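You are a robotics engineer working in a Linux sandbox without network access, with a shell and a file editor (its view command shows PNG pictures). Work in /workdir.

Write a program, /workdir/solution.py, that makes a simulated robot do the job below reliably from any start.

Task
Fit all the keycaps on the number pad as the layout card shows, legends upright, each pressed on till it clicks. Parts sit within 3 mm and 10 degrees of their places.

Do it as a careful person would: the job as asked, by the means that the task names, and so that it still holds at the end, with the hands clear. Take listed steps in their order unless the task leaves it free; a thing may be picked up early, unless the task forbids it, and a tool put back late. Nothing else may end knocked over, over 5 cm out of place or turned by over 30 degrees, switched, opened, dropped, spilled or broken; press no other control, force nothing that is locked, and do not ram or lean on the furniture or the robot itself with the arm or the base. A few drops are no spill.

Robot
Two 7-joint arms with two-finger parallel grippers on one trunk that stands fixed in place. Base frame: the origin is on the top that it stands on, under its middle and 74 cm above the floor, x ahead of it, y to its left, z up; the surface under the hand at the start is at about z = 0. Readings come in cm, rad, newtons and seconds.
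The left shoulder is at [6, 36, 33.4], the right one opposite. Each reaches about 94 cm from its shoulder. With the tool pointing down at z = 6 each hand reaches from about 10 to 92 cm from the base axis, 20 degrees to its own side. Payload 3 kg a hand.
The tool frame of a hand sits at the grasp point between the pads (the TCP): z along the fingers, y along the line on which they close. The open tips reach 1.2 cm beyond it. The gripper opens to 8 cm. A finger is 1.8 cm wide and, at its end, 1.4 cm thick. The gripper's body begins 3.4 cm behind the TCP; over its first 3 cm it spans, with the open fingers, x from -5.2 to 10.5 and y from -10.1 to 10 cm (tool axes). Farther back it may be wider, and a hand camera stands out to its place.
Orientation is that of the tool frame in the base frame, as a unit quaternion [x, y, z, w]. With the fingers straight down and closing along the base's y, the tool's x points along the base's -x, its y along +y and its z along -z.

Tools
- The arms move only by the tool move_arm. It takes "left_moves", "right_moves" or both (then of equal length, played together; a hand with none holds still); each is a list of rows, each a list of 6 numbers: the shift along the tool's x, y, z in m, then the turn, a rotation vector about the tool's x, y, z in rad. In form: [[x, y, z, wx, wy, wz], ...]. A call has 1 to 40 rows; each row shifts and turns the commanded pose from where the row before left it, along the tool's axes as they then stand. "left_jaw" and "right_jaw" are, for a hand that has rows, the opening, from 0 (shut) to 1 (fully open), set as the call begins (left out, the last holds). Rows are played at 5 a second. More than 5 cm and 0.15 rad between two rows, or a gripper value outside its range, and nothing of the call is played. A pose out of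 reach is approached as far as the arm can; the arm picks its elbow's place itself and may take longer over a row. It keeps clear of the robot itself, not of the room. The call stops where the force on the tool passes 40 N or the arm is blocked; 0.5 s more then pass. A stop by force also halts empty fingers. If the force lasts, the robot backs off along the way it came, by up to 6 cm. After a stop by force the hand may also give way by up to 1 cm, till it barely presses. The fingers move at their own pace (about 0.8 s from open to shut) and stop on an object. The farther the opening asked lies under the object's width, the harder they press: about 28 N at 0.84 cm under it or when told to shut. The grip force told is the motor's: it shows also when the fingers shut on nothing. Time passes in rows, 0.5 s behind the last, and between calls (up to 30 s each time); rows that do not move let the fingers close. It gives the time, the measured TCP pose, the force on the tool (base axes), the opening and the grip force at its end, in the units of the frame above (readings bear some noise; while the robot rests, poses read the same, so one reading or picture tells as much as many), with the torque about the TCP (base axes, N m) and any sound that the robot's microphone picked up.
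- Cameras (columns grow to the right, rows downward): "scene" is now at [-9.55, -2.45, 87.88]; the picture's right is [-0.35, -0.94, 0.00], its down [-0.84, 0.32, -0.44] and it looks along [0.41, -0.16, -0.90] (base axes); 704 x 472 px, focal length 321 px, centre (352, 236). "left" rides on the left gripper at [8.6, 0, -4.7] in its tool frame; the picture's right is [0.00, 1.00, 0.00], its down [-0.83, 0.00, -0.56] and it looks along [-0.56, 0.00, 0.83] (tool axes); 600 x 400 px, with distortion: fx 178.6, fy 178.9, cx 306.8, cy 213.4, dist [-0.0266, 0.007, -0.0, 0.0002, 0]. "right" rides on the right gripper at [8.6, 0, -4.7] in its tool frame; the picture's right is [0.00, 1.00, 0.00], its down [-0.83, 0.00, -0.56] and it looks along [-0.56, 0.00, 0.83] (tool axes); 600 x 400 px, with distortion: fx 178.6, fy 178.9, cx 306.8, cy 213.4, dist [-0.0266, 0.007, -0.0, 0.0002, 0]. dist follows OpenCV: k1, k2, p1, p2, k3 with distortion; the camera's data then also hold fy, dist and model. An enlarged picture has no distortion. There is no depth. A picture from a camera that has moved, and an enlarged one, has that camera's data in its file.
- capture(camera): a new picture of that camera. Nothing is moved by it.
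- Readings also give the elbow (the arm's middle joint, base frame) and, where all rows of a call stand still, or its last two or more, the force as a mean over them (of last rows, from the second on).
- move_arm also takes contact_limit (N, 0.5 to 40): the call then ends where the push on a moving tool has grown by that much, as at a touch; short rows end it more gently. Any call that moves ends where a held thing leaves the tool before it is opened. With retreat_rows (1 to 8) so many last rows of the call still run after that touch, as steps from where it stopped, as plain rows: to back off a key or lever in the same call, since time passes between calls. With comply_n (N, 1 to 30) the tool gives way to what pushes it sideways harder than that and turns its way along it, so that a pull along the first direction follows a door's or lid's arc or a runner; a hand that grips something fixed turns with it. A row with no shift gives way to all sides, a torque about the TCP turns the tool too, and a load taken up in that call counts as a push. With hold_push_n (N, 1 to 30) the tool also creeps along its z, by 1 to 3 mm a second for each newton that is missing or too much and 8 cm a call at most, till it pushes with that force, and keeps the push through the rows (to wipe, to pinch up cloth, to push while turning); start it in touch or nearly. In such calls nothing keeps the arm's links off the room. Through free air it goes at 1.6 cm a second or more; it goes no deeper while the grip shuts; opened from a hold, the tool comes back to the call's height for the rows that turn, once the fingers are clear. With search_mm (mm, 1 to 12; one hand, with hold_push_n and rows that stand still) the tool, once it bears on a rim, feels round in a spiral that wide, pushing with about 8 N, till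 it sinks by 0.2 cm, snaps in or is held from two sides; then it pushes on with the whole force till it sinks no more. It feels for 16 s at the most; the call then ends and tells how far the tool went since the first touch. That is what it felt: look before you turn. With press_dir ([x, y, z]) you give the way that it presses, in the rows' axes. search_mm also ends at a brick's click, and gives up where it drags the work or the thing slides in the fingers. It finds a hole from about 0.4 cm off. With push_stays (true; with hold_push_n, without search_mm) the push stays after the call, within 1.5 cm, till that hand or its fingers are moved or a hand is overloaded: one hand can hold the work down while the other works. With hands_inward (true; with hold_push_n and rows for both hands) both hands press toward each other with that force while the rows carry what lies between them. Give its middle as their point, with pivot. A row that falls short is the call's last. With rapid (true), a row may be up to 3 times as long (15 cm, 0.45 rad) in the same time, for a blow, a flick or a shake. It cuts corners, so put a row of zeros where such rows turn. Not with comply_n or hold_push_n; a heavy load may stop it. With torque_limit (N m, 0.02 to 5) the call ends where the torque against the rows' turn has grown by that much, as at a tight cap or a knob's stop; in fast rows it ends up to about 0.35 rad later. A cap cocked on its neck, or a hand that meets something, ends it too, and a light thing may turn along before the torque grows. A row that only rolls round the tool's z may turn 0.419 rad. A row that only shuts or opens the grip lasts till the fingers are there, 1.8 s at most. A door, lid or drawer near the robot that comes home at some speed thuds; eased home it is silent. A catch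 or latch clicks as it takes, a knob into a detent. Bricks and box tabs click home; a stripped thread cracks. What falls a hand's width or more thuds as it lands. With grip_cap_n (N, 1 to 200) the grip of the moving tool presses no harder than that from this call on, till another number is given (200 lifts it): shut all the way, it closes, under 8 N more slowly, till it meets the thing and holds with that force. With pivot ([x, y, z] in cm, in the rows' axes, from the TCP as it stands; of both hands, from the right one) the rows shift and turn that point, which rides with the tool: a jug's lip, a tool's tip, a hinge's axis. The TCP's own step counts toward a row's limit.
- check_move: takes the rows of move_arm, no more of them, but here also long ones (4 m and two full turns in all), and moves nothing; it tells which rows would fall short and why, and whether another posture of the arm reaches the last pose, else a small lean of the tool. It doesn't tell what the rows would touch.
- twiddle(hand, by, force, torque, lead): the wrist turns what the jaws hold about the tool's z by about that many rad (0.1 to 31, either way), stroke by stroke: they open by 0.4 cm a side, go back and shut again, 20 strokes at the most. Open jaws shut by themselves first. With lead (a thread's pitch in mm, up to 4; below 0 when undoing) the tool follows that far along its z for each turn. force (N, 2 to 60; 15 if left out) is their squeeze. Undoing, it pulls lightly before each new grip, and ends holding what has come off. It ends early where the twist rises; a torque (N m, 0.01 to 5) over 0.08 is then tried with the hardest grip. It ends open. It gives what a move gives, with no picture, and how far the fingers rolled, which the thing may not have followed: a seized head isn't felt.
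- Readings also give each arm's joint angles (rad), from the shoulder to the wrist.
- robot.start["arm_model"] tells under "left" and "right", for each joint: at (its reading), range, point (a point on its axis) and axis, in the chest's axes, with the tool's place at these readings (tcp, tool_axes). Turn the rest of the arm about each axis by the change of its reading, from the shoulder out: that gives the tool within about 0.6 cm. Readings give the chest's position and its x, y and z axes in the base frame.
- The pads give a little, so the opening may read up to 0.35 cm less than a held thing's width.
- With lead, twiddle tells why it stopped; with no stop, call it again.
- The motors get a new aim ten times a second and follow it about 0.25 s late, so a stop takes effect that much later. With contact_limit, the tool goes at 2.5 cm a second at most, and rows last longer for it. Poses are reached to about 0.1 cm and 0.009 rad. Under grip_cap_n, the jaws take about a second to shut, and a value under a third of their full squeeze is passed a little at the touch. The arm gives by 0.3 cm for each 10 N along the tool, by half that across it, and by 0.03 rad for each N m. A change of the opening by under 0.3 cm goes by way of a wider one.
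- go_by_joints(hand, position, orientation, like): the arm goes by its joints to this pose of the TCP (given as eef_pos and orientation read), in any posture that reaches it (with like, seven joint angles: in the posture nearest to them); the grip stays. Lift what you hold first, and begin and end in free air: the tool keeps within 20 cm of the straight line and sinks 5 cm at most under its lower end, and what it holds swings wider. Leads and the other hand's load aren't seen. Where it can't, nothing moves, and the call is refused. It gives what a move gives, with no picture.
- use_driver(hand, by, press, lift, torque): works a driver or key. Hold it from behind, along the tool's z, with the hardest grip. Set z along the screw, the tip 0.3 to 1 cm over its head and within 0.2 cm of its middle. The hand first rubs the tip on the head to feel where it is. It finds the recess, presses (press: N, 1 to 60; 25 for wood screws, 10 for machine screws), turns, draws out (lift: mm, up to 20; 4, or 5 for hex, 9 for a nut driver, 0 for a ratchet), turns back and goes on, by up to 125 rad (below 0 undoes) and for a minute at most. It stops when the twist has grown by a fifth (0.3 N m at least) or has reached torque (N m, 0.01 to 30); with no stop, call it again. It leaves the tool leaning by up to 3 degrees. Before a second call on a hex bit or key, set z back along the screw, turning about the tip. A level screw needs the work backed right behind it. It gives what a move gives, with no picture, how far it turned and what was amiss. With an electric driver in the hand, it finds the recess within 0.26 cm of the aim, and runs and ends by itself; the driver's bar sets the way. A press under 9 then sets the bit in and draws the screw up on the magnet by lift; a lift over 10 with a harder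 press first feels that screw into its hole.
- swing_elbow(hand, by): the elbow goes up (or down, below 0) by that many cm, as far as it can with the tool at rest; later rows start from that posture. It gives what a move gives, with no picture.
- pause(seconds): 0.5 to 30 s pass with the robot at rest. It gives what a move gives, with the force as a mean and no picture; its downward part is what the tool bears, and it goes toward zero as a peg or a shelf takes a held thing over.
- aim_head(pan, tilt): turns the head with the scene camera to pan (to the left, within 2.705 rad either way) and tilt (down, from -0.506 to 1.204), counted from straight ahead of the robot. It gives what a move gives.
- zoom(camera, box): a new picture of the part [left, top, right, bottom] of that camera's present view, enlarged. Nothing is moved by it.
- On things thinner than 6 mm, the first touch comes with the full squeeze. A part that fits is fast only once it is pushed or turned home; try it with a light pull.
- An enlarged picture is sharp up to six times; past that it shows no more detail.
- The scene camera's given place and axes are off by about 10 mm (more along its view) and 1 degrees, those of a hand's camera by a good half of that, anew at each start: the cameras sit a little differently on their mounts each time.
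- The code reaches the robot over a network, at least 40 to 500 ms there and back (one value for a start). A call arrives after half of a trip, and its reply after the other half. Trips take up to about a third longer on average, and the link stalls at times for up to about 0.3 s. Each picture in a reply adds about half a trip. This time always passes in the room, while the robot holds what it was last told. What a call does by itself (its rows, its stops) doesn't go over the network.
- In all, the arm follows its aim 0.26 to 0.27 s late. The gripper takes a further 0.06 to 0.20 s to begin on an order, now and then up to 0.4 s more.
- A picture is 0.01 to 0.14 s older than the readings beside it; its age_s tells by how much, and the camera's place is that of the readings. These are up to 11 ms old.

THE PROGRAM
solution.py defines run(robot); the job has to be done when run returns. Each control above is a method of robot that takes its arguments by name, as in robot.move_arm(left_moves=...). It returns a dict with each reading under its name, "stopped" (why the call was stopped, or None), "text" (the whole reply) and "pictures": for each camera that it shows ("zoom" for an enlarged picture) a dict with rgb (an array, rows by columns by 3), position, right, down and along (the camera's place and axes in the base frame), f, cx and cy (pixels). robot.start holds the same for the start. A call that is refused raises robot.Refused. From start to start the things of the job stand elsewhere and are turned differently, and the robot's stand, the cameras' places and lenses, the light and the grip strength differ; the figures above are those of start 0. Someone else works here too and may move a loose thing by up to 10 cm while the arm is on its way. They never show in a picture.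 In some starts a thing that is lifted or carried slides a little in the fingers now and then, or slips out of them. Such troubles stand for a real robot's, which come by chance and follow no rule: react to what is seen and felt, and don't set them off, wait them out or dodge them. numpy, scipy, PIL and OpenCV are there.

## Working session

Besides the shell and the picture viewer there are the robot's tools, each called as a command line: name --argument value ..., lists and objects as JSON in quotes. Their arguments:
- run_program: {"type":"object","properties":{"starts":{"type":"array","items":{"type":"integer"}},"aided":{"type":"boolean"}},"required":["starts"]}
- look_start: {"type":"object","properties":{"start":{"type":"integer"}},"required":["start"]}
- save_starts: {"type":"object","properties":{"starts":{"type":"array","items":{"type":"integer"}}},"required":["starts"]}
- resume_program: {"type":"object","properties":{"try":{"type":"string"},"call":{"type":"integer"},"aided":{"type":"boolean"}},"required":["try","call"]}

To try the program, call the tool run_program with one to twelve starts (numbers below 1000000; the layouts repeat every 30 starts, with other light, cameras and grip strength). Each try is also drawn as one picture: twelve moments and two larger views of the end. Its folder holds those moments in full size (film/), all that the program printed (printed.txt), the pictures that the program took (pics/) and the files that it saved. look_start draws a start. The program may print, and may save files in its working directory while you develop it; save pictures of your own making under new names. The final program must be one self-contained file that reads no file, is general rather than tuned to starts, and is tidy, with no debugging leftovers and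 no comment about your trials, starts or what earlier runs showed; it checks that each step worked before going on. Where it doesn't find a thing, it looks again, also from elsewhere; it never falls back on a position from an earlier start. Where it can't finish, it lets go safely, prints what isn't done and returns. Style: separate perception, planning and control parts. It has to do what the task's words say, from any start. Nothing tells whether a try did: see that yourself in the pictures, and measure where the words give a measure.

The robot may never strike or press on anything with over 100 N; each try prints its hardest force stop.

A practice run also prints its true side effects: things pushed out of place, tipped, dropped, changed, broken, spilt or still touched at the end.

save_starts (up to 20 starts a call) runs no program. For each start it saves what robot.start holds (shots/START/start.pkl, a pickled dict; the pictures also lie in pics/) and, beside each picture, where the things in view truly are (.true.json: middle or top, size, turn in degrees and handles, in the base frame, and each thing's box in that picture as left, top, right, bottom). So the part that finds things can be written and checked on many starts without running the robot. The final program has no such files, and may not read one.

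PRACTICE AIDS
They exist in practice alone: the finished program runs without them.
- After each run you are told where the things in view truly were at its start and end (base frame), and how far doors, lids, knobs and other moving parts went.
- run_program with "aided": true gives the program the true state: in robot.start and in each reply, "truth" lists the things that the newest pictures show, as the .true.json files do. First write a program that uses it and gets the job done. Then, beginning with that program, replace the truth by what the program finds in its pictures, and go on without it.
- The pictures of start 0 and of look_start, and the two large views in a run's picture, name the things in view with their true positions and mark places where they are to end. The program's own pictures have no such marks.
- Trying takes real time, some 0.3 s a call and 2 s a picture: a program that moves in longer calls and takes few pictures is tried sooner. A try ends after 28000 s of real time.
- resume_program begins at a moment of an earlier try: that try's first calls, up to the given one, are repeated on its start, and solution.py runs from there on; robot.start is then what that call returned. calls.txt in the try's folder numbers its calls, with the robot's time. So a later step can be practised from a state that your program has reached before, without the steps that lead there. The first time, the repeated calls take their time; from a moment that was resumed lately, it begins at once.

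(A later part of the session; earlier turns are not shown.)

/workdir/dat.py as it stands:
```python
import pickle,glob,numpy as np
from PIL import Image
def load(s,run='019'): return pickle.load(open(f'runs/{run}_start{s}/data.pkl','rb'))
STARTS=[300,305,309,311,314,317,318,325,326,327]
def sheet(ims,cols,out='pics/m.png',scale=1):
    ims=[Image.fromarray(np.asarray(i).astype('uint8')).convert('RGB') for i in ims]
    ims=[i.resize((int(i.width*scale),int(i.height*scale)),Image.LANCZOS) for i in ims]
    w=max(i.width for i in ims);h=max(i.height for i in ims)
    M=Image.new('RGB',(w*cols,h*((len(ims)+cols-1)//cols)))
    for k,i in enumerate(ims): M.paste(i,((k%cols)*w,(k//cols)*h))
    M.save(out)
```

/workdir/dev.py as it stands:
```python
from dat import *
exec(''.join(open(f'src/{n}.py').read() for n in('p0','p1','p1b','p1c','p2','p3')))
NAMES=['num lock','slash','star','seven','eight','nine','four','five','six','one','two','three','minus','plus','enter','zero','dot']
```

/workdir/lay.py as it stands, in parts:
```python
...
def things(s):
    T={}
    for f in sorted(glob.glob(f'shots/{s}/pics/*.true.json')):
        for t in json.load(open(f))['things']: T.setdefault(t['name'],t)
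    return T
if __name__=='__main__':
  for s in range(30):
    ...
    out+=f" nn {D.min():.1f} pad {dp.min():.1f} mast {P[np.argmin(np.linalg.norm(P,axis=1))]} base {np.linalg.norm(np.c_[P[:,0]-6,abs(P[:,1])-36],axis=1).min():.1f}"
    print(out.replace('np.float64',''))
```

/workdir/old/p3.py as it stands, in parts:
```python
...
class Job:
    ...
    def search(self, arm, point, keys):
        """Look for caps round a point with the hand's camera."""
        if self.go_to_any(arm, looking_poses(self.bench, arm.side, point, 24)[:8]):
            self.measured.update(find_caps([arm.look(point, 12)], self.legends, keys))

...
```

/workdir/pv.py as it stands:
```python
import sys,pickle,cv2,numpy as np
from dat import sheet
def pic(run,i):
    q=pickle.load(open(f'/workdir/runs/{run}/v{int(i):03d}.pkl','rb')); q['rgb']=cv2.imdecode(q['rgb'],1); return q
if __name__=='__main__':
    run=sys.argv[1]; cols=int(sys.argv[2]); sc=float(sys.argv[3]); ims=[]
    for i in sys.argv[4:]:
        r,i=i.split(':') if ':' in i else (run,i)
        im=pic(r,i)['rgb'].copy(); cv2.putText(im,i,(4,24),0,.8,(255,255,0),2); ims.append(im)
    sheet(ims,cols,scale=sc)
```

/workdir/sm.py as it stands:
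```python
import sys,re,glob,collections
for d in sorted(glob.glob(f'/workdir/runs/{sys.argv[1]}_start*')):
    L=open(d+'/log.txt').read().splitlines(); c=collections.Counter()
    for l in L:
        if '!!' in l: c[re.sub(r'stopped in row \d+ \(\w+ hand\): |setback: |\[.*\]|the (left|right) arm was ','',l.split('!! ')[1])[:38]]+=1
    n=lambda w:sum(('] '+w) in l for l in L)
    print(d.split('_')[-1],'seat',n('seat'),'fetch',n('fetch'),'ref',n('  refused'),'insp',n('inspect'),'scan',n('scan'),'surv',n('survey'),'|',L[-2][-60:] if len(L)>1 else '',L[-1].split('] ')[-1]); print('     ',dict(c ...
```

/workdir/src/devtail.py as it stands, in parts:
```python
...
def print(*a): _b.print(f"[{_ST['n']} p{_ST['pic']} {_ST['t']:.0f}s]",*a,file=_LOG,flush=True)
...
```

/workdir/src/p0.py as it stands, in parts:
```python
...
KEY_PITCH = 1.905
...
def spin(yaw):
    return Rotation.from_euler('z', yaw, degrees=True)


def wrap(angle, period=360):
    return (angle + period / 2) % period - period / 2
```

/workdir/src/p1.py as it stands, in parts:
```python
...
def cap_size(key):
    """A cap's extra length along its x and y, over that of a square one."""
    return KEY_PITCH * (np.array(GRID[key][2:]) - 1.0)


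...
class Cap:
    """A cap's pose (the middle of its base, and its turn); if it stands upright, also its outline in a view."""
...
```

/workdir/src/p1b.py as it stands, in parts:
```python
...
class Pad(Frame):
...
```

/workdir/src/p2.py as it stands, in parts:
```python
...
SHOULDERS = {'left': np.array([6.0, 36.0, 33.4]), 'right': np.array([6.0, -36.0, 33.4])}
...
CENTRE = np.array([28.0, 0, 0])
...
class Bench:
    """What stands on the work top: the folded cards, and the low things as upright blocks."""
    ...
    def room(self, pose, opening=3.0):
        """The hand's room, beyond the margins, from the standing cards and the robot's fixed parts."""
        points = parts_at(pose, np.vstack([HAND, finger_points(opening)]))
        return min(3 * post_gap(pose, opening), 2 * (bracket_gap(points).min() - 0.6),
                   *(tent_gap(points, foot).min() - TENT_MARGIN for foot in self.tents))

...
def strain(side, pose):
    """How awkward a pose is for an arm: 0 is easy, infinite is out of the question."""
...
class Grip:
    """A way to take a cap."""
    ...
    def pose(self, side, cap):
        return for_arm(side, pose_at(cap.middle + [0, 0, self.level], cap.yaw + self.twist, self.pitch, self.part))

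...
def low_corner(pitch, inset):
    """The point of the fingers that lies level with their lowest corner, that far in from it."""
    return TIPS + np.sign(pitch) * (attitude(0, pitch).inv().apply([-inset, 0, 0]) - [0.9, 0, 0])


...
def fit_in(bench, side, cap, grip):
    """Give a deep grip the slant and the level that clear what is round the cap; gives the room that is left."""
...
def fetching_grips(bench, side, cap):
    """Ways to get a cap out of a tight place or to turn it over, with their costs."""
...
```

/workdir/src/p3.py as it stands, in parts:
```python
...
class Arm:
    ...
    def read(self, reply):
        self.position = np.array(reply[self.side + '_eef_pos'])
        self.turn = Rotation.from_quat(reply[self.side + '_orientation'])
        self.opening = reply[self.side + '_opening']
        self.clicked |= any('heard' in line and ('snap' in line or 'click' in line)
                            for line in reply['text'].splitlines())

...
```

```bash
cd /workdir; python3 sm.py 044; grep -n -B9 -A6 "passed its limit" runs/044_start4028/log.txt | cut -c1-200
```

```text
start4021 seat 17 fetch 3 ref 0 insp 8 scan 0 surv 1 | [624 p92 878s] All the caps are fitted. real 785
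      {}
start4022 seat 18 fetch 1 ref 0 insp 2 scan 1 surv 1 | [596 p86 879s] All the caps are fitted. real 770
      {'the cap is not where it was seen': 1}
start4023 seat 17 fetch 3 ref 0 insp 6 scan 0 surv 1 | [597 p90 958s] All the caps are fitted. real 823
      {}
start4024 seat 18 fetch 10 ref 0 insp 18 scan 2 surv 1 | [817 p126 1334s] All the caps are fitted. real 1130
      {'the fingers did not close on the cap a': 1, 'STOP the held thing left the tool; the': 1, 'the held thing left the tool; the comm': 1}
start4025 seat 18 fetch 3 ref 1 insp 10 scan 4 surv 1 | [644 p102 943s] All the caps are fitted. real 838
      {}
start4026 seat 18 fetch 8 ref 0 insp 16 scan 1 surv 1 | [752 p117 1152s] All the caps are fitted. real 1060
      {'STOP the held thing left the tool; the': 1, 'the held thing left the tool; the comm': 1}
start4027 seat 18 fetch 7 ref 0 insp 13 scan 2 surv 1 | [752 p103 1163s] All the caps are fitted. real 1030
      {'the cap is not where it was seen': 1}
start4028 seat 17 fetch 4 ref 0 insp 12 scan 0 surv 4 | [717 p139 1045s] All the caps are fitted. real 946
      {'STOP the force on the tool passed its ': 1}
start4029 seat 18 fetch 47 ref 40 insp 16 scan 1 surv 1 | [763 p106 1222s] All the caps are fitted. real 1058
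      {'the cap is not where it was seen': 1}
start4030 seat 18 fetch 4 ref 0 insp 9 scan 0 surv 1 | [632 p95 987s] All the caps are fitted. real 879
      {'STOP the held thing left the tool; the': 1, 'the held thing left the tool; the comm': 1}
start4044 seat 18 fetch 11 ref 0 insp 16 scan 1 surv 1 | [740 p110 1130s] All the caps are fitted. real 1032
      {'the cap is not where it was seen': 1, 'the cap has been moved': 2}
start4047 seat 17 fetch 4 ref 0 insp 8 scan 1 surv 1 | [699 p101 1112s] All the caps are fitted. real 991
      {'STOP the held thing left the tool; the': 1, 'the held thing left the tool; the comm': 1}
175-[549 p83 808s] inspect [33.0, -11.0, 0.5] ['dot']
176-[552 p84 811s]   still missing []
177-[552 p84 811s] seat left dot [32.8, -10.9, 0.6] -92 tilt 0 (0, 15, 1.4, 0.12, [-0.71, 0.0], 0, '')
178-[555 p85 813s]   sight [32.86, -10.95, 0.0] -92.1 None
179-[557 p85 817s]     lower 5 False pinch 0.62 F [0.2, 0.2, -0.8] 
180-[560 p85 822s]   held [-0.81, 0.0, 1.95] opening 1.41
181-[563 p86 824s]   track [-0.0, -0.01, -0.36] 10
182-[567 p86 830s]     lower 4 False pinch 3.11 F [0.3, 0.6, 1.4] 
183-[567 p86 830s]   release [23.57, -2.46, 2.41] tilt 0 off [-0.02, -0.03, 0.17] opening 1.41
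184:[568 p86 831s] !! STOP stopped in row 1 (left hand): the force on the tool passed its limit at 40 N (the readings
185-[571 p87 833s]   shows True 0.95 [-0.03, 0.03, 0.0] None
186-[574 p87 841s]     lower 5 True pinch 3.06 F [0.6, 0.4, 1.9] click
187-[576 p87 843s] inspect [52.2, 18.9, 0.8] ['enter']
188-[579 p88 847s]   still missing []
189-[598 p101 864s] survey Pad(x=27.799999999999994, y=-0.9999999999994316, yaw=-90) 1 trays 2 boards 3 tents [[[49.0, -28.7], [48.0, 13.4]], [[54.0, 31.0], [53.3, 73.1]]] areas []
190-[598 p101 864s]   enter left
```

```bash
cd /workdir; sed -n 186,240p runs/044_start4028/log.txt | cut -c1-210; awk '/^--- 565 /,/^--- 571 /' runs/044_start4028/replies.txt | grep -v "^right\|joint angles\|chest\|head pan\|elbow" | cut -c1-420; grep -n "passed its limit" runs/044_start4028/calls.txt | head; sed -n 566,572p runs/044_start4028/calls.txt | cut -c1-600
```

```text
[574 p87 841s]     lower 5 True pinch 3.06 F [0.6, 0.4, 1.9] click
[576 p87 843s] inspect [52.2, 18.9, 0.8] ['enter']
[579 p88 847s]   still missing []
[598 p101 864s] survey Pad(x=27.799999999999994, y=-0.9999999999994316, yaw=-90) 1 trays 2 boards 3 tents [[[49.0, -28.7], [48.0, 13.4]], [[54.0, 31.0], [53.3, 73.1]]] areas []
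[598 p101 864s]   enter left
[605 p102 879s]   track [0.26, 0.02, -0.33] 17
[605 p102 879s]   pad Pad(x=27.404644836401147, y=-1.4958459138283655, yaw=-90.3332902336344) 17
[605 p102 879s] inspect [52.2, 18.9, 0.8] ['enter']
[608 p103 885s]   still missing []
[627 p116 903s] survey Pad(x=27.799999999999994, y=-0.9999999999994316, yaw=-90) 1 trays 2 boards 3 tents [[[49.0, -28.7], [48.0, 13.4]], [[54.0, 31.0], [52.9, 72.1]]] areas []
[627 p116 903s]   enter left
[634 p117 918s]   track [0.25, 0.04, -0.28] 17
[634 p117 918s]   pad Pad(x=27.4026943826987, y=-1.477777006698217, yaw=-90.27776395834726) 17
[634 p117 918s] inspect [52.2, 18.9, 0.8] ['enter']
[637 p118 925s]   still missing []
[656 p131 942s] survey Pad(x=27.799999999999994, y=-0.9999999999994316, yaw=-90) 1 trays 2 boards 3 tents [[[49.0, -28.7], [48.0, 13.4]], [[54.4, 31.0], [52.9, 72.4]]] areas []
[656 p131 942s]   enter left
[663 p132 956s]   track [0.23, 0.02, -0.3] 17
[663 p132 956s]   pad Pad(x=27.37861177056041, y=-1.504219835888602, yaw=-90.29926624948062) 17
[663 p132 956s] inspect [52.2, 18.9, 0.8] ['enter']
[666 p133 962s]   still missing []
[666 p133 962s] fetch left enter [52.4, 19.1, 0.6] 144 tilt 0 (165, -14, 3.99, -0.1, [0.71, 0.0], 0, '')
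[669 p134 970s]   sight [52.36, 19.07, 0.0] 144.5 ('err', [-0.04, 0.07, -0.03], -0.5, 'tilt', 0)
[672 p134 974s]     lower 5 False pinch 0.93 F [-0.2, 0.0, 0.6] 
[674 p134 978s]   held [0.81, 0.0, 1.74] opening 3.58
[678 p134 988s]     lower 3 True pinch 1.27 F [-0.4, 0.2, 0.2] 
[678 p134 988s]   release [35.01, -11.06, 0.33] tilt 0 off [10.51, -6.71, -1.91] opening 3.39
[681 p134 992s]   enter left
[683 p134 999s] inspect [35.0, -11.1, 1.0] ['enter']
[686 p135 1002s]   still missing []
[686 p135 1002s] seat left enter [34.7, -11.2, 0.6] 156 tilt 0 (90, 15, 1.4, 0.12, [-0.71, 0.0], 0, '')
[689 p136 1005s]   sight [34.73, -11.18, 0.0] 155.8 ('err', [0.03, 0.02, -0.03], -0.2, 'tilt', 0)
[693 p136 1010s]     lower 5 False pinch 0.71 F [0.2, 0.7, -0.7] 
[695 p136 1014s]   held [-0.87, 0.0, 1.9] opening 1.38
[698 p137 1018s]   track [0.02, -0.0, 0.12] 7
[703 p137 1026s]     lower 4 False pinch 3.13 F [-0.3, 0.5, -0.1] 
[703 p137 1026s]   release [24.57, -4.39, 2.46] tilt 1 off [0.03, -0.03, 0.22] opening 1.38
[707 p138 1029s]   shows True 0.98 [-0.03, 0.0, 0.0] ('err', [0.04, -0.06, -0.03], 0.8, 'tilt', 0)
[710 p138 1037s]     lower 5 True pinch 3.06 F [0.1, 0.7, 1.6] click
[716 p139 1042s]   track [0.19, -0.01, -0.11] 17
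[716 p139 1042s]   pad Pad(x=27.389518629371747, y=-1.518101246504874, yaw=-90.11289363510998) 17
[717 p139 1045s] All the caps are fitted.
[717 p139 1045s] real 946
--- 565 move_arm {'left_moves': 1}
t: 825.8
left_eef_pos: [23.59, -2.25, 5.73]
left_orientation: [0.7, 0.703, 0.089, -0.091]
left_wrist_force: [0.4, 0.4, 0.8]
left_moment: [-0.03, 0.0, -0.01]
left_opening: 1.41
left_gripper_force: 7.0
left joints allow a turn about the tool's z of: [4.014, -2.967]
--- 566 move_arm {'left_moves': 1}
t: 826.6
left_eef_pos: [23.59, -2.15, 5.73]
left_orientation: [0.7, 0.703, 0.089, -0.091]
left_wrist_force: [0.3, -0.2, -0.5]
left_moment: [0.01, -0.03, -0.03]
left_opening: 1.41
left_gripper_force: 7.0
left joints allow a turn about the tool's z of: [4.014, -2.967]
--- 567 move_arm {'left_moves': 13, 'contact_limit': 4}
t: 829.8
left_eef_pos: [23.57, -2.17, 4.5]
left_orientation: [0.7, 0.703, 0.089, -0.091]
left_wrist_force: [0.3, 0.6, 1.4]
left_moment: [-0.01, -0.04, 0.02]
left_opening: 1.41
left_gripper_force: 6.3
left joints allow a turn about the tool's z of: [4.014, -2.967]
--- 568 move_arm {'left_moves': 3, 'grip_cap_n': 8, 'left_jaw': 0.23875}
t: 830.7
left_eef_pos: [23.54, -2.17, 4.47]
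left_orientation: [0.7, 0.703, 0.09, -0.09]
left_wrist_force: [-0.3, -0.6, 0.5]
left_mean force: [-0.96, 0.79, 2.88]
left_moment: [0.01, 0.04, 0.01]
left_opening: 1.91
left_gripper_force: 0.1
left joints allow a turn about the tool's z of: [4.014, -2.967]
stops so far: 1, the ha
--- 569 move_arm {'left_moves': 4}
t: 832.1
left_eef_pos: [23.58, -2.17, 5.17]
left_orientation: [0.7, 0.703, 0.089, -0.091]
left_wrist_force: [-0.1, 0.0, -0.3]
left_moment: [-0.02, -0.02, -0.04]
left_opening: 1.9
left_gripper_force: 0.1
left joints allow a turn about the tool's z of: [4.014, -2.967]
stops so far: 1, the hardest at 40 N
--- 570 move_arm {'left_moves': 3}
t: 833.3
left_eef_pos: [23.6, -2.16, 7.09]
left_orientation: [0.7, 0.703, 0.089, -0.091]
left_wrist_force: [-0.1, 0.0, -0.2]
left_moment: [0.0, -0.01, -0.01]
left_opening: 1.9
left_gripper_force: 0.1
left joints allow a turn about the tool's z of: [4.014, -2.443]
stops so far: 1, the hardest at 40 N
--- 571 zoom {'camera': 'left', 'box': [235, 212, 384, 311]}
566 826.6 s move_arm
567 829.8 s move_arm
568 830.7 s move_arm
569 832.1 s move_arm
570 833.3 s move_arm
571 833.4 s zoom
572 835.7 s move_arm
```

View /workdir/runs/044_start4028/film.png

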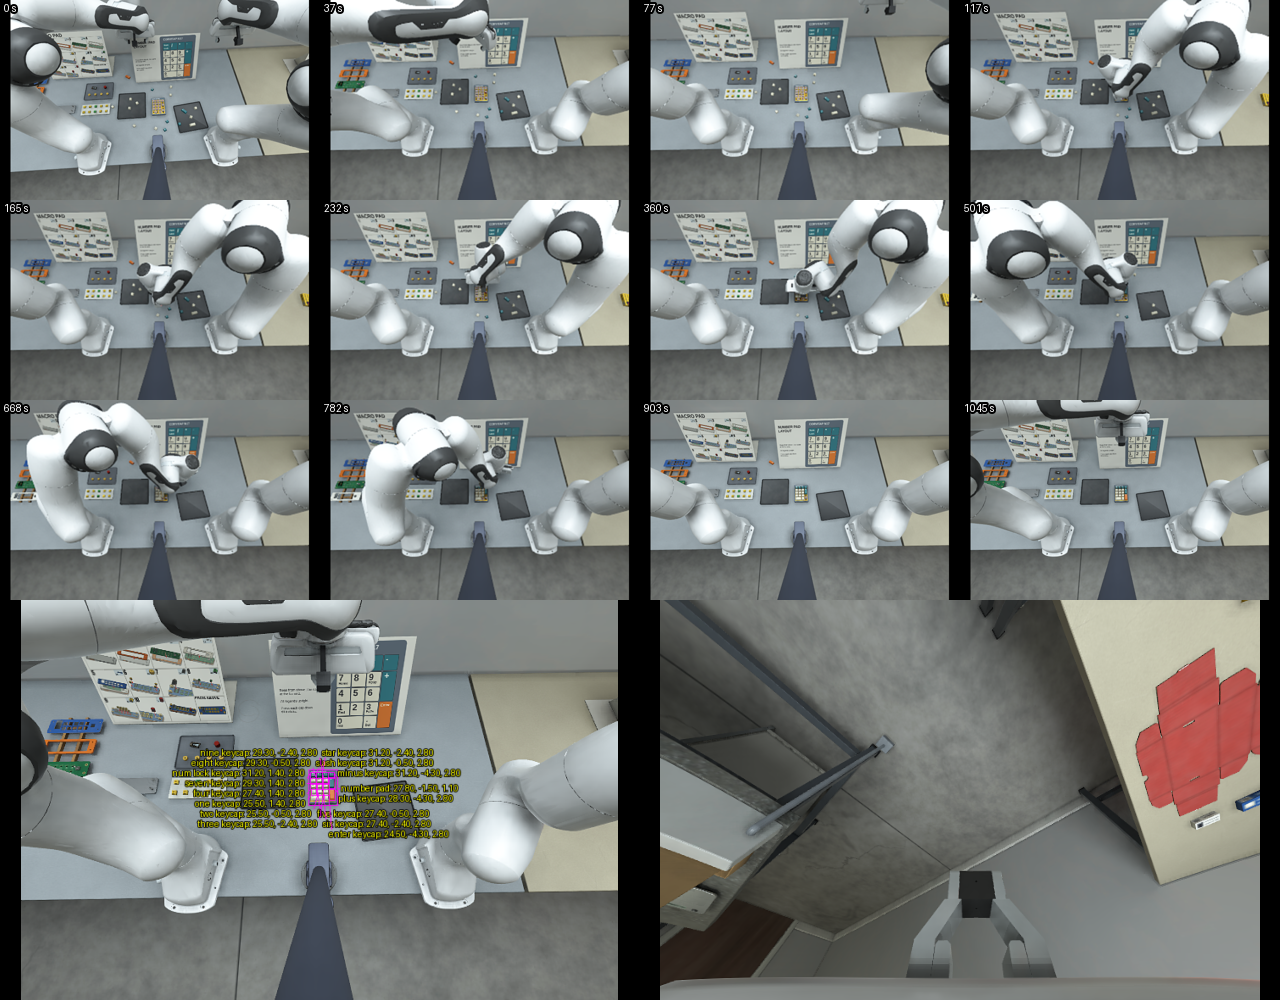

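```bash
cd /workdir; cat > v47.py <<'E'
from dev import *
import lay,json
T=lay.things(8)
for n,t in T.items():
    if 'keycap' not in n or 'enter' in n: print(n,{k:v for k,v in t.items() if k not in('name','box')})
E
python3 v47.py; grep -n "enter\b" runs/039_start3008/log.txt | grep -v "enter left\|enter right" | cut -c1-200;  grep -n "survey\|fetch left enter\|fetch right enter" runs/039_start3008/log.txt | cut -c1-200; grep -n "survey" runs/044_start4028/log.txt | cut -c1-200
```

```text
number pad {'centre': [27.8, -1.5, 1.1], 'size': [9.0, 11.7, 2.2], 'yaw': -90.0, 'tilt': 0, 'foot_top_z': [0.0, 2.3]}
enter keycap {'centre': [52.4, 19.0, 0.6], 'size': [1.8, 3.7, 1.2], 'yaw': 145.0, 'tilt': 0, 'foot_top_z': [0.0, 1.2]}
153:[484 p77 767s] inspect [52.3, 19.0, 0.8] ['enter']
155:[487 p78 770s] fetch left enter [52.4, 19.1, 0.6] 145 tilt 0 (120, -14, 3.33, -0.1, [0.71, 0.0], 0, '')
162:[504 p79 808s] inspect [15.7, 0.2, 0.6] ['enter']
164:[507 p80 811s] seat left enter [16.2, 0.5, 0.6] 120 tilt 0 (90, 15, 1.4, 0.17, [-0.7, 0.0], 0, '')
1:[25 p15 21s] survey Pad(x=26.799999999999994, y=-2.99999999999946, yaw=-90) 17 trays 2 boards 2 tents [[[47.3, -30.7], [46.9, 11.2]], [[53.9, 28.2], [52.6, 70.7]]] areas []
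155:[487 p78 770s] fetch left enter [52.4, 19.1, 0.6] 145 tilt 0 (120, -14, 3.33, -0.1, [0.71, 0.0], 0, '')
1:[25 p15 20s] survey Pad(x=27.999999999999993, y=-0.9999999999994316, yaw=-90) 17 trays 2 boards 3 tents [[[49.0, -28.7], [48.0, 13.4]], [[54.0, 31.0], [53.3, 73.1]]] areas []
189:[598 p101 864s] survey Pad(x=27.799999999999994, y=-0.9999999999994316, yaw=-90) 1 trays 2 boards 3 tents [[[49.0, -28.7], [48.0, 13.4]], [[54.0, 31.0], [53.3, 73.1]]] areas []
195:[627 p116 903s] survey Pad(x=27.799999999999994, y=-0.9999999999994316, yaw=-90) 1 trays 2 boards 3 tents [[[49.0, -28.7], [48.0, 13.4]], [[54.0, 31.0], [52.9, 72.1]]] areas []
201:[656 p131 942s] survey Pad(x=27.799999999999994, y=-0.9999999999994316, yaw=-90) 1 trays 2 boards 3 tents [[[49.0, -28.7], [48.0, 13.4]], [[54.4, 31.0], [52.9, 72.4]]] areas []
```

```bash
cd /workdir; python3 - <<'E'
import pickle,glob
for f in sorted(glob.glob('runs/044_start4028/v*.pkl')):
    q=pickle.load(open(f,'rb'))
    for t in q['truth'] or []:
        if 'card' in t['name']: print(f,t)
E
cat > v47.py <<'E'
from dev import *
import lay,json
T=lay.things(8); P=Pad(27.4,-1.5,-90)
cap=Cap(14,np.array([52.4,19.05,0]),spin(144.5),(1,1))
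b=Bench([np.array([[48.3,-29.2],[47.5,12.8]]),np.array([[54,30.2],[53.2,72.4]])],[],[],P,set(),{14:cap})
axes=cap.turn.as_matrix()
for twist in range(0,360,15):
    closing = spin(cap.yaw + twist).apply([0, 1, 0])
    askew = np.degrees(np.arccos(min(abs(closing @ axes).max(), 1)))
    lengthwise = abs(closing @ axes[:, :2]) @ cap_size(cap.key) / KEY_PITCH
    width = np.ptp(cap.points @ closing); row=[]
    for pitch in (-40,-28,-14,0,15,28,40):
        g=Grip(twist,pitch,width,low_corner(pitch,.2),-.1,3)
        r=fit_in(b,'left',cap,g); take=g.pose('left',cap)
        row.append(f"{r:5.1f}/{b.room(take,g.opening):4.1f}{'*' if strain('left',take)<np.inf else ' '}")
    print(twist,round(wrap(cap.yaw+twist)),round(askew),round(lengthwise,2),' '.join(row))
E
python3 v47.py
```

```text
0 144 0 1.0  -inf/-6.1*  -5.0/-4.7*  -3.4/-3.4*  -2.8/-2.8*  -1.9/-1.9*  -0.6/-0.6*  -0.9/-0.9 
15 160 15 0.97  -inf/-7.5*  -6.1/-5.9*  -4.3/-4.3*  -3.4/-3.4*  -2.7/-2.7*  -1.7/-1.7*  -1.0/-1.0 
30 174 30 0.87  -inf/-6.2*  -6.0/-6.0*  -6.0/-6.0*  -5.4/-5.4*  -4.6/-4.6*  -3.5/-3.5*  -2.4/-2.4 
45 -170 45 0.71  -inf/-5.2*  -5.1/-5.0*  -4.9/-4.9*  -5.0/-5.0*  -5.1/-5.1*  -5.3/-5.3*  -4.8/-4.8*
60 -156 30 0.5  -inf/-4.3*  -4.8/-4.8*  -5.3/-5.3*  -5.6/-5.6*  -5.7/-5.7*  -5.4/-5.4*  -5.1/-5.1*
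75 -140 15 0.26  -inf/-3.2*  -3.6/-3.6*  -4.4/-4.4*  -5.2/-5.2*  -6.0/-6.0*  -5.6/-5.6*  -5.9/-5.9*
90 -126 0 0.0  -inf/-4.1*  -3.2/-1.7*  -2.8/-2.8*  -3.9/-3.9*  -5.8/-5.6*  -6.4/-6.4*  -7.1/-6.8*
105 -110 15 0.26  -inf/-2.9*  -3.5/-2.4*  -1.7/-1.3*  -1.9/-1.9*  -4.3/-3.9*  -5.7/-5.4*  -7.1/-6.8*
120 -96 30 0.5  -inf/-2.1*  -1.6/-1.6*  -0.6/-0.6*  -0.6/-0.6*  -3.2/-2.6*  -5.2/-4.6*  -5.8/-5.6*
135 -80 45 0.71  -inf/-0.8*  -1.2/ 0.9*   0.2/ 0.2*  -0.7/-0.7*  -3.3/-2.9*  -5.8/-5.3*  -7.1/-6.5*
150 -66 30 0.87  -inf/-2.1*  -1.6/-1.1*  -0.2/-0.2*  -0.9/-0.9*  -3.3/-3.2*  -5.8/-5.8*  -6.6/-6.1*
165 -50 15 0.97  -inf/-1.0*  -1.2/-1.2*  -0.3/-0.3*  -0.9/-0.9*  -3.4/-3.1*  -5.7/-5.4*  -6.5/-5.8*
180 -36 0 1.0  -inf/-0.6   -0.6/-0.6*  -1.6/-1.6*  -2.1/-2.1*  -3.0/-3.0*  -5.0/-4.7*  -6.5/-6.1*
195 -20 15 0.97  -inf/-0.6   -1.7/-1.7*  -2.8/-2.8*  -3.4/-3.4*  -4.4/-4.4*  -6.1/-5.9*  -7.9/-7.9*
210 -6 30 0.87  -inf/-2.0   -3.5/-3.5*  -4.7/-4.7*  -5.4/-5.4*  -6.0/-6.0*  -6.0/-6.0*  -6.2/-6.2*
225 10 45 0.71  -inf/-4.3*  -5.3/-5.3*  -5.1/-5.1*  -5.0/-5.0*  -4.9/-4.9*  -5.1/-5.0*  -5.2/-5.2*
240 24 30 0.5  -inf/-4.8*  -5.4/-5.4*  -5.7/-5.7*  -5.6/-5.6*  -5.3/-5.3*  -4.8/-4.8*  -4.3/-4.3*
255 40 15 0.26  -inf/-5.9*  -5.6/-5.6*  -5.9/-5.9*  -5.2/-5.2*  -4.3/-4.3*  -3.6/-3.6*  -3.7/-3.7*
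270 54 0 0.0  -inf/-6.8*  -6.4/-6.4*  -5.6/-5.4*  -3.9/-3.9*  -2.7/-2.7*  -1.7/-1.7*  -4.5/-4.5*
285 70 15 0.26  -inf/-6.8*  -5.7/-5.4*  -4.1/-3.7*  -2.5/-2.5*  -1.7/-1.7*  -1.6/-1.6*  -3.3/-3.3*
300 84 30 0.5  -inf/-5.9*  -5.6/-5.6*  -5.1/-5.1*  -4.4/-4.4*  -3.6/-3.6*  -2.3/-2.3*  -1.6/-0.9*
315 100 45 0.71  -inf/-8.2   -7.9/-7.9   -6.8/-6.8   -5.7/-5.7   -4.3/-4.3   -2.1/-2.1   -3.5/-0.8 
330 114 30 0.87  -inf/-8.0   -8.2/-7.7   -6.7/-6.7   -5.7/-5.7   -4.4/-4.4   -2.2/-2.2   -2.5/-2.5 
345 130 15 0.97  -inf/-6.6   -6.3/-6.3   -5.6/-5.4   -4.6/-4.6   -3.4/-3.4   -1.6/-1.6   -1.5/-1.5 
```

```bash
cd /workdir; cat > v48.py <<'E'
from dev import *
import lay,glob,re
def layouts():
    out={}
    for d in sorted(glob.glob('runs/039_*')+glob.glob('runs/04*_*')):
        s=int(d.split('start')[1])%30; L=open(d+'/log.txt').read().replace('np.float64','')
        m=re.search(r'survey Pad\(x=\(?([\d.-]+)\)?, y=\(?([\d.e-]+)\)?, yaw=.*? tents (\[\[\[.*?\]\]\])',L); c=re.findall(r'calibrated.*Pad\(x=\(?([\d.-]+)\)?, y=\(?([\d.e-]+)\)?, yaw=\(?([\d.-]+)',L)
        if not m or not c: continue
        pad=np.array(c[0],float); off=pad[:2]-np.array([m[1],m[2]],float)
        out.setdefault(s,[]).append((d,Pad(*pad),[np.array(t)+off for t in eval(m[3])]))
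    return out
if __name__=='__main__':
  for s,runs in sorted(layouts().items()):
    T=lay.things(s)
    for d,P,tents in runs:
        for k,n in enumerate(NAMES):
            t=T.get(n+' keycap')
            if t and t['centre'][0]>41:
                cap=Cap(k,np.r_[t['centre'][:2],0],spin(t['yaw']),(1,1)); b=Bench(tents,[],[],P,set(),{k:cap})
                o=[(fit_in(b,side,cap,replace(g,level=-.1)),g.twist,g.pitch) for side in SHOULDERS for c,g in fetching_grips(b,side,cap) if c<np.inf]
                if not o or max(o)[0]<1.5: print(s,d[5:],n,t['centre'],t['yaw'],len(o),o and np.round(max(o),1))
E
python3 v48.py
```

```text
0 043_start3060 slash [41.2, -10.5, 0.6] 34.0 8 [  0.8 165.   40. ]
0 043_start3060 four [42.6, -17.9, 0.6] -168.0 4 [2.00e-01 3.45e+02 4.00e+01]
0 043_start3060 enter [50.7, 13.8, 0.6] -107.0 4 [ -0.2 195.   28. ]
1 039_start3001 eight [43.0, 12.8, 0.6] 95.0 24 [ 1.1 75.  40. ]
1 044_start4021 eight [43.0, 12.8, 0.6] 95.0 7 [ 0.5 90.  40. ]
8 039_start3008 enter [52.4, 19.0, 0.6] 145.0 4 [-1.0e-01  1.2e+02 -1.4e+01]
8 044_start4028 enter [52.4, 19.0, 0.6] 145.0 2 [ -0.3 165.  -14. ]
11 039_start3011 nine [47.2, 31.1, 0.6] 14.0 3 [ -0.4 150.   28. ]
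11 041_start3041 nine [47.2, 31.1, 0.6] 14.0 5 [ -0.3 270.  -14. ]
13 043_start3013 eight [43.8, 9.8, 0.6] -112.0 7 [  1. 285.  40.]
13 043_start3013 six [43.9, 36.4, 0.6] 101.0 21 [ 1.  0. 15.]
13 043_start3013 one [48.4, 40.4, 0.6] -169.0 0 []
15 041_start3015 num lock [41.6, 16.7, 0.6] 143.0 8 [ 0.4 15.  40. ]
15 041_start3015 slash [41.7, 8.0, 0.6] 117.0 7 [ 1.1 75.  40. ]
17 043_start3017 slash [45.0, 30.2, 0.6] -85.0 24 [  0.9 255.   40. ]
18 041_start3018 slash [44.4, -8.2, 0.6] 82.0 12 [ 1.5 90.  40. ]
23 041_start3023 num lock [44.7, 30.1, 0.6] 151.0 16 [ 1.2 15.  40. ]
25 041_start3025 minus [46.3, -27.9, 0.6] -158.0 12 [ 1.2 75.  40. ]
25 043_start3055 minus [46.3, -27.9, 0.6] -158.0 6 [ 0.6 75.  40. ]
25 043_start3085 minus [46.3, -27.9, 0.6] -158.0 18 [ 1.3 75.  40. ]
26 041_start3026 enter [52.1, 26.6, 0.6] -169.0 1 [ -0.4  90.  -14. ]
26 043_start3056 enter [52.1, 26.6, 0.6] -169.0 1 [ -0.4  75.  -14. ]
```

```bash
cd /workdir; sed -n 153,166p runs/039_start3008/log.txt | cut -c1-200; cat > v49.py <<'E'
from dev import *
P=Pad(27.4,-1.5,-90)
cap=Cap(14,np.array([52.4,19.05,0]),spin(144.5),(1,1))
b=Bench([np.array([[48.3,-29.2],[47.5,12.8]]),np.array([[54,30.2],[53.2,72.4]])],[],[],P,set(),{14:cap})
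axes=cap.turn.as_matrix()
for twist in range(105,200,5):
    closing = spin(cap.yaw + twist).apply([0, 1, 0])
    askew = np.degrees(np.arccos(min(abs(closing @ axes).max(), 1)))
    width = np.ptp(cap.points @ closing); row=[]
    for pitch in (-35,-28,-24,-21,-18,-14,-8):
        r=[]
        for sh in (-1,0,1):
            g=Grip(twist,pitch,width,low_corner(pitch,.2)+[0,sh*(7.1-width)/2,0],-.1,3)
            r.append(fit_in(b,'left',cap,g))
        row.append(' '.join(f'{x:4.1f}' for x in r))
    print(twist,f'{askew:3.0f}',' | '.join(row))
E
python3 v49.py
```

```text
[484 p77 767s] inspect [52.3, 19.0, 0.8] ['enter']
[487 p78 770s]   still missing []
[487 p78 770s] fetch left enter [52.4, 19.1, 0.6] 145 tilt 0 (120, -14, 3.33, -0.1, [0.71, 0.0], 0, '')
[490 p79 776s]   sight [52.38, 19.15, 0.0] 144.4 ('err', [-0.02, 0.15, -0.03], -0.6, 'tilt', 0)
[493 p79 782s]     lower 5 False pinch 0.81 F [0.4, 0.3, 0.4] 
[495 p79 787s]   held [0.78, 0.01, 1.67] opening 1.53
[499 p79 798s]     lower 3 True pinch 0.82 F [0.5, 0.3, -0.2] 
[499 p79 798s]   release [15.72, 0.16, -0.0] tilt 1 off [-8.84, 4.48, -2.24] opening 1.53
[502 p79 802s]   enter left
[504 p79 808s] inspect [15.7, 0.2, 0.6] ['enter']
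[507 p80 811s]   still missing []
[507 p80 811s] seat left enter [16.2, 0.5, 0.6] 120 tilt 0 (90, 15, 1.4, 0.17, [-0.7, 0.0], 0, '')
[510 p81 815s]   sight [16.21, 0.48, 0.0] 119.9 ('err', [0.01, 0.08, -0.03], -0.1, 'tilt', 0)
[513 p81 820s]     lower 5 False pinch 0.75 F [0.5, -0.6, -0.2] 
105  15 -inf -inf -inf | -3.5 -3.5 -2.2 | -3.0 -3.0 -1.8 | -2.6 -2.6 -1.6 | -2.2 -2.2 -1.4 | -1.6 -1.7 -1.2 | -2.0 -1.5 -0.7
110  20 -inf -inf -inf | -3.8 -2.7 -1.7 | -3.3 -2.3 -1.3 | -2.9 -2.0 -1.1 | -2.4 -1.7 -0.9 | -1.7 -1.3 -0.5 | -1.4 -0.8 -0.2
115  25 -inf -inf -inf | -3.4 -2.2 -0.8 | -3.1 -1.8 -0.5 | -2.8 -1.6 -0.2 | -2.4 -1.4 -0.0 | -1.9 -1.2  0.3 | -1.0 -0.7 -0.2
120  30 -inf -inf -inf | -2.8 -1.6  0.1 | -2.6 -1.3  0.4 | -2.3 -1.1  0.6 | -2.1 -0.9  0.9 | -1.7 -0.6  0.5 | -1.0 -0.5 -0.2
125  35 -inf -inf -inf | -2.3 -0.7  0.4 | -2.1 -0.4  1.2 | -1.8 -0.2  1.4 | -1.6  0.1  1.0 | -1.4  0.3  0.5 | -0.9 -0.3 -0.2
130  40 -inf -inf -inf | -1.3 -0.4 -0.3 | -1.0  0.4  0.6 | -0.8  0.6  1.3 | -0.6  0.8  0.9 | -0.3  0.4  0.4 | -0.2 -0.3 -0.3
135  45 -inf -inf -inf | -1.4 -1.2 -0.9 | -0.5 -0.3 -0.0 | -0.1  0.4  0.7 |  0.1  0.7  0.6 |  0.3  0.2  0.1 | -0.3 -0.5 -0.6
140  40 -inf -inf -inf | -2.3 -1.9 -0.9 | -1.4 -1.0 -0.6 | -0.7 -0.3  0.1 |  0.0  0.4  0.4 |  0.4  0.0 -0.1 | -0.3 -0.7 -0.8
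145  35 -inf -inf -inf | -2.8 -1.4 -0.5 | -2.2 -1.5 -0.1 | -1.5 -1.0  0.1 | -0.8 -0.3 -0.0 |  0.2 -0.1 -0.5 | -0.3 -0.8 -1.3
150  30 -inf -inf -inf | -2.2 -1.6 -0.6 | -1.8 -0.9 -0.2 | -2.0 -0.6  0.1 | -1.5 -0.7 -0.3 | -0.6 -0.2 -0.8 | -0.2 -0.8 -1.4
155  25 -inf -inf -inf | -2.4 -1.6 -0.3 | -2.2 -1.2 -0.1 | -1.7 -1.0 -0.2 | -1.2 -0.5 -0.5 | -1.3 -0.2 -0.9 | -0.1 -0.8 -1.6
160  20 -inf -inf -inf | -1.9 -0.7 -0.0 | -2.0 -0.8 -0.1 | -2.0 -0.9 -0.3 | -1.8 -0.7 -0.6 | -1.2 -0.3 -1.0 | -0.6 -0.8 -1.6
165  15 -inf -inf -inf | -2.1 -1.2 -0.5 | -1.8 -0.8 -0.6 | -1.6 -0.6 -0.6 | -1.4 -0.3 -0.7 | -1.6 -0.3 -1.1 | -0.8 -0.7 -1.7
170  10 -inf -inf -inf | -1.8 -0.8 -0.9 | -2.0 -0.9 -1.0 | -2.1 -0.9 -1.0 | -1.8 -0.7 -1.0 | -1.5 -0.6 -1.2 | -1.3 -1.0 -1.7
175   5 -inf -inf -inf | -1.6 -0.3 -1.3 | -1.4 -0.3 -1.3 | -1.3 -0.6 -1.4 | -1.3 -0.8 -1.4 | -1.5 -1.1 -1.4 | -1.5 -1.6 -1.7
180   0 -inf -inf -inf | -2.0 -0.6 -1.6 | -1.9 -0.8 -1.7 | -1.8 -1.1 -1.7 | -1.6 -1.3 -1.7 | -1.6 -1.6 -1.7 | -2.1 -2.1 -2.1
185   5 -inf -inf -inf | -1.2 -1.0 -1.8 | -1.3 -1.3 -1.9 | -1.6 -1.6 -1.9 | -1.8 -1.8 -2.0 | -2.1 -2.0 -2.1 | -2.3 -2.3 -2.2
190  10 -inf -inf -inf | -1.5 -1.5 -2.0 | -1.8 -1.7 -2.1 | -2.0 -1.8 -2.2 | -2.1 -2.0 -2.2 | -2.2 -2.1 -2.3 | -2.5 -2.6 -2.6
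195  15 -inf -inf -inf | -1.9 -1.7 -2.2 | -2.0 -1.9 -2.3 | -2.1 -2.1 -2.3 | -2.3 -2.4 -2.4 | -2.7 -2.8 -2.8 | -3.3 -3.3 -3.4
```

```bash
cd /workdir; grep -h -A7 "fetch .* one \[48" runs/*_start{13,3013}/log.txt | cut -c1-170 | tail -20; grep -h "survey" runs/03[5-9]_start13/log.txt runs/04*_start3013/log.txt| cut -c1-220; python3 - <<'E'
import lay
for s in (0,8,11,13,26):
    T=lay.things(s); print(s,[(n,t['centre'],t['yaw'],t['size']) for n,t in T.items() if 'card' in n or 'sheet' in n])
E
grep -h "fetch .* \(enter \[5\|nine \[47\)" runs/*/log.txt | cut -c1-150
```

```text
[658 p92 1210s] fetch left one [48.4, 40.4, 0.6] -169 tilt 0 (60, -14, 2.38, -0.1, [0.71, 0.0], 0, '')
[662 p93 1218s]   sight [48.43, 40.46, 0.0] -169.0 ('err', [0.03, 0.06, -0.03], 0.0, 'tilt', 0)
[665 p93 1224s]     lower 5 False pinch 0.85 F [0.1, 0.7, 0.0] 
[668 p93 1230s]   held [0.83, -0.0, 1.66] opening 1.55
[672 p93 1246s]     lower 3 True pinch 0.83 F [-0.2, 1.2, -0.2] 
[672 p93 1246s]   release [14.93, -3.84, -0.03] tilt 0 off [-10.63, -20.27, -2.27] opening 1.55
[675 p93 1251s]   enter left
[677 p93 1257s] inspect [14.9, -3.8, 0.5] ['one']
[25 p15 27s] survey Pad(x=26.199999999999996, y=12.400000000000759, yaw=-90) 17 trays 2 boards 2 tents [[[48.1, -9.9], [46.0, 32.7]], [[53.5, 43.8], [53.1, 69.0]]] areas []
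[25 p15 27s] survey Pad(x=24.599999999999994, y=12.200000000000756, yaw=-90) 16 trays 2 boards 2 tents [[[45.5, -8.9], [43.3, 31.4]], [[50.1, 42.0], [49.4, 73.8]]] areas [[7.0, 0.0, 0.0], [9.6, 12.1, 0.0], [18.0, 38.0, 0
0 []
8 []
11 [('layout card', [56.6, 6.1, 13.3], -84.0, [42.0, 19.3, 26.5])]
13 []
26 [('layout card', [59.4, 0.8, 13.3], -82.0, [42.0, 19.3, 26.5])]
[1257 p177 1870s] fetch left enter [50.6, 13.8, 0.8] -106 tilt 0 (15, 0, np.float64(3.99), -0.2)
[1730 p243 2542s] fetch left enter [50.5, 13.9, 0.8] -92 tilt 0 (0, 0, np.float64(3.7), -0.2)
[2094 p297 3063s] fetch left enter [50.5, 13.9, 0.8] -92 tilt 0 (0, 0, np.float64(3.7), -0.2)
[2445 p351 3567s] fetch left enter [50.4, 13.9, 0.8] -93 tilt 0 (0, 0, np.float64(3.7), -0.2)
[963 p156 1393s] fetch left enter [50.7, 13.9, 0.6] -107 tilt 0 (15, -14, 3.99, -0.1, 0.71)
[554 p83 853s] fetch right enter [5.9, 7.1, 0.6] -54 tilt 0 (270, -14, 1.8, -0.1, 0.71)
[487 p78 770s] fetch left enter [52.4, 19.1, 0.6] 145 tilt 0 (120, -14, 3.33, -0.1, [0.71, 0.0], 0, '')
[608 p88 988s] fetch left nine [47.2, 31.1, 0.6] 14 tilt 0 (270, -14, 1.8, -0.1, [0.71, 0.0], 0, '')
[1225 p172 1855s] fetch left enter [52.1, 26.7, 0.6] -169 tilt 0 (75, -14, 2.64, -0.1, [0.71, 0.0], 0, '')
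[617 p87 1079s] fetch left nine [47.2, 31.1, 0.6] 14 tilt 0 (270, -14, 1.8, -0.1, [0.71, 0.0], 0, '')
[790 p118 1305s] fetch left enter [52.1, 26.7, 0.6] -169 tilt 0 (75, -14, 2.64, -0.1, [0.71, 0.0], 0, '')
[380 p66 663s] fetch left enter [50.7, 13.9, 0.6] -107 tilt 0 (15, -14, 3.99, -0.1, [0.71, 0.0], 0, '')
[666 p133 962s] fetch left enter [52.4, 19.1, 0.6] 144 tilt 0 (165, -14, 3.99, -0.1, [0.71, 0.0], 0, '')
```

```bash
cd /workdir; cat > v50.py <<'E'
from v48 import *
LY=layouts()
cases=[(0,14),(8,14),(11,5),(13,9),(26,14),(0,6)]
for s,k in cases:
    t=lay.things(s)[NAMES[k]+' keycap']
    for d,P,tents in LY[s]:
        cap=Cap(k,np.r_[t['centre'][:2],0],spin(t['yaw']),(1,1)); b=Bench(tents,[],[],P,set(),{k:cap}); axes=cap.turn.as_matrix()
        R=[]
        for twist in np.arange(0,360,7.5):
            closing = spin(cap.yaw + twist).apply([0, 1, 0])
            askew = np.degrees(np.arccos(min(abs(closing @ axes).max(), 1)))
            lengthwise = abs(closing @ axes[:, :2]) @ cap_size(cap.key) / KEY_PITCH
            bad=lengthwise > 0.6 and askew > 25
            width = np.ptp(cap.points @ closing)
            for pitch in (-28,-21,-14,-7,15,21,28,40):
                for sh in (0,1):
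                    g=Grip(twist,pitch,width,low_corner(pitch,.2)+[0,-np.sign(closing@(CENTRE-cap.middle))*sh*(7.1-width)/2,0],-.1,3)
                    if min(strain(x,g.pose(x,cap)) for x in SHOULDERS)<np.inf and (pitch<40 or askew<16): R.append((fit_in(b,'left',cap,g),twist,pitch,sh,askew,bad))
        R=np.array(R); base=(R[:,1]%15==0)&np.isin(R[:,2],(-14,15,28,40))&(R[:,3]==0)&(R[:,5]==0)
        f=lambda m:np.round(R[m][R[m][:,0].argmax()][:5],1).tolist()
        print(s,NAMES[k],d[5:],np.round(tents,1).tolist())
        print('   base',f(base),'pitches',f((R[:,1]%15==0)&(R[:,3]==0)&(R[:,5]==0)),'fine',f((R[:,3]==0)&(R[:,5]==0)),'offset',f((R[:,1]%15==0)&np.isin(R[:,2],(-14,15,28,40))),'all',f(R[:,1]%15==0))
E
python3 v50.py
```

```text
0 enter 043_start3060 [[[45.8, -34.8], [44.1, 4.8]], [[52.0, 24.1], [50.9, 64.1]]]
   base [-0.2, 195.0, 28.0, 0.0, 15.0] pitches [0.2, 15.0, -7.0, 0.0, 15.0] fine [1.1, 22.5, -7.0, 0.0, 22.5] offset [1.1, 30.0, -14.0, 1.0, 30.0] all [1.9, 30.0, -7.0, 0.0, 30.0]
8 enter 039_start3008 [[[47.9, -29.2], [47.5, 12.7]], [[54.5, 29.7], [53.2, 72.2]]]
   base [-0.1, 120.0, -14.0, 0.0, 30.0] pitches [-0.1, 120.0, -14.0, 0.0, 30.0] fine [-0.1, 120.0, -14.0, 0.0, 30.0] offset [0.6, 120.0, -14.0, 1.0, 30.0] all [1.1, 120.0, -21.0, 1.0, 30.0]
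8 enter 044_start4028 [[[48.4, -29.2], [47.4, 12.9]], [[53.4, 30.5], [52.7, 72.6]]]
   base [-0.3, 165.0, -14.0, 0.0, 15.0] pitches [-0.3, 165.0, -14.0, 0.0, 15.0] fine [-0.3, 165.0, -14.0, 0.0, 15.0] offset [0.3, 120.0, -14.0, 1.0, 30.0] all [0.8, 135.0, -21.0, 1.0, 45.0]
11 nine 039_start3011 [[[50.0, -15.5], [45.1, 25.9]], [[54.0, 41.1], [53.3, 71.4]]]
   base [-0.4, 150.0, 28.0, 0.0, 30.0] pitches [0.7, 285.0, -28.0, 0.0, 15.0] fine [0.7, 285.0, -28.0, 0.0, 15.0] offset [0.8, 75.0, 28.0, 1.0, 15.0] all [1.1, 255.0, -28.0, 1.0, 15.0]
11 nine 041_start3041 [[[50.0, -15.8], [44.9, 25.4]], [[53.4, 40.1], [53.0, 72.4]]]
   base [-0.3, 270.0, -14.0, 0.0, 0.0] pitches [0.6, 300.0, -28.0, 0.0, 30.0] fine [0.6, 300.0, -28.0, 0.0, 30.0] offset [0.8, 75.0, 28.0, 1.0, 15.0] all [1.4, 270.0, -28.0, 1.0, 0.0]
13 one 043_start3013 [[[48.3, -7.6], [46.1, 32.7]], [[52.9, 43.3], [52.2, 75.1]]]
   base [-0.8, 150.0, -14.0, 0.0, 30.0] pitches [0.5, 150.0, -28.0, 0.0, 30.0] fine [0.5, 150.0, -28.0, 0.0, 30.0] offset [-0.8, 150.0, -14.0, 0.0, 30.0] all [0.5, 60.0, -7.0, 1.0, 30.0]
26 enter 041_start3026 [[[53.4, -21.3], [47.1, 20.0]], [[53.5, 35.5], [53.1, 72.1]]]
   base [-0.4, 90.0, -14.0, 0.0, 0.0] pitches [-0.4, 90.0, -14.0, 0.0, 0.0] fine [-0.1, 82.5, -14.0, 0.0, 7.5] offset [0.1, 75.0, -14.0, 1.0, 15.0] all [0.2, 75.0, -21.0, 1.0, 15.0]
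26 enter 043_start3056 [[[52.9, -21.9], [47.1, 19.5]], [[54.0, 34.3], [53.2, 74.4]]]
   base [-0.4, 75.0, -14.0, 0.0, 15.0] pitches [-0.3, 90.0, -7.0, 0.0, 0.0] fine [-0.3, 82.5, -14.0, 0.0, 7.5] offset [0.7, 75.0, -14.0, 1.0, 15.0] all [0.7, 75.0, -14.0, 1.0, 15.0]
0 four 043_start3060 [[[45.8, -34.8], [44.1, 4.8]], [[52.0, 24.1], [50.9, 64.1]]]
   base [0.2, 345.0, 40.0, 0.0, 15.0] pitches [0.2, 345.0, 40.0, 0.0, 15.0] fine [0.4, 352.5, 40.0, 0.0, 7.5] offset [0.2, 345.0, 40.0, 0.0, 15.0] all [0.2, 345.0, 40.0, 0.0, 15.0]
```

```bash
cd /workdir; python3 pv.py 043_start3013 2 1 043_start3013:3 041_start3041:3 043_start3056:3 043_start3060:3
```

```text
(no output)
```

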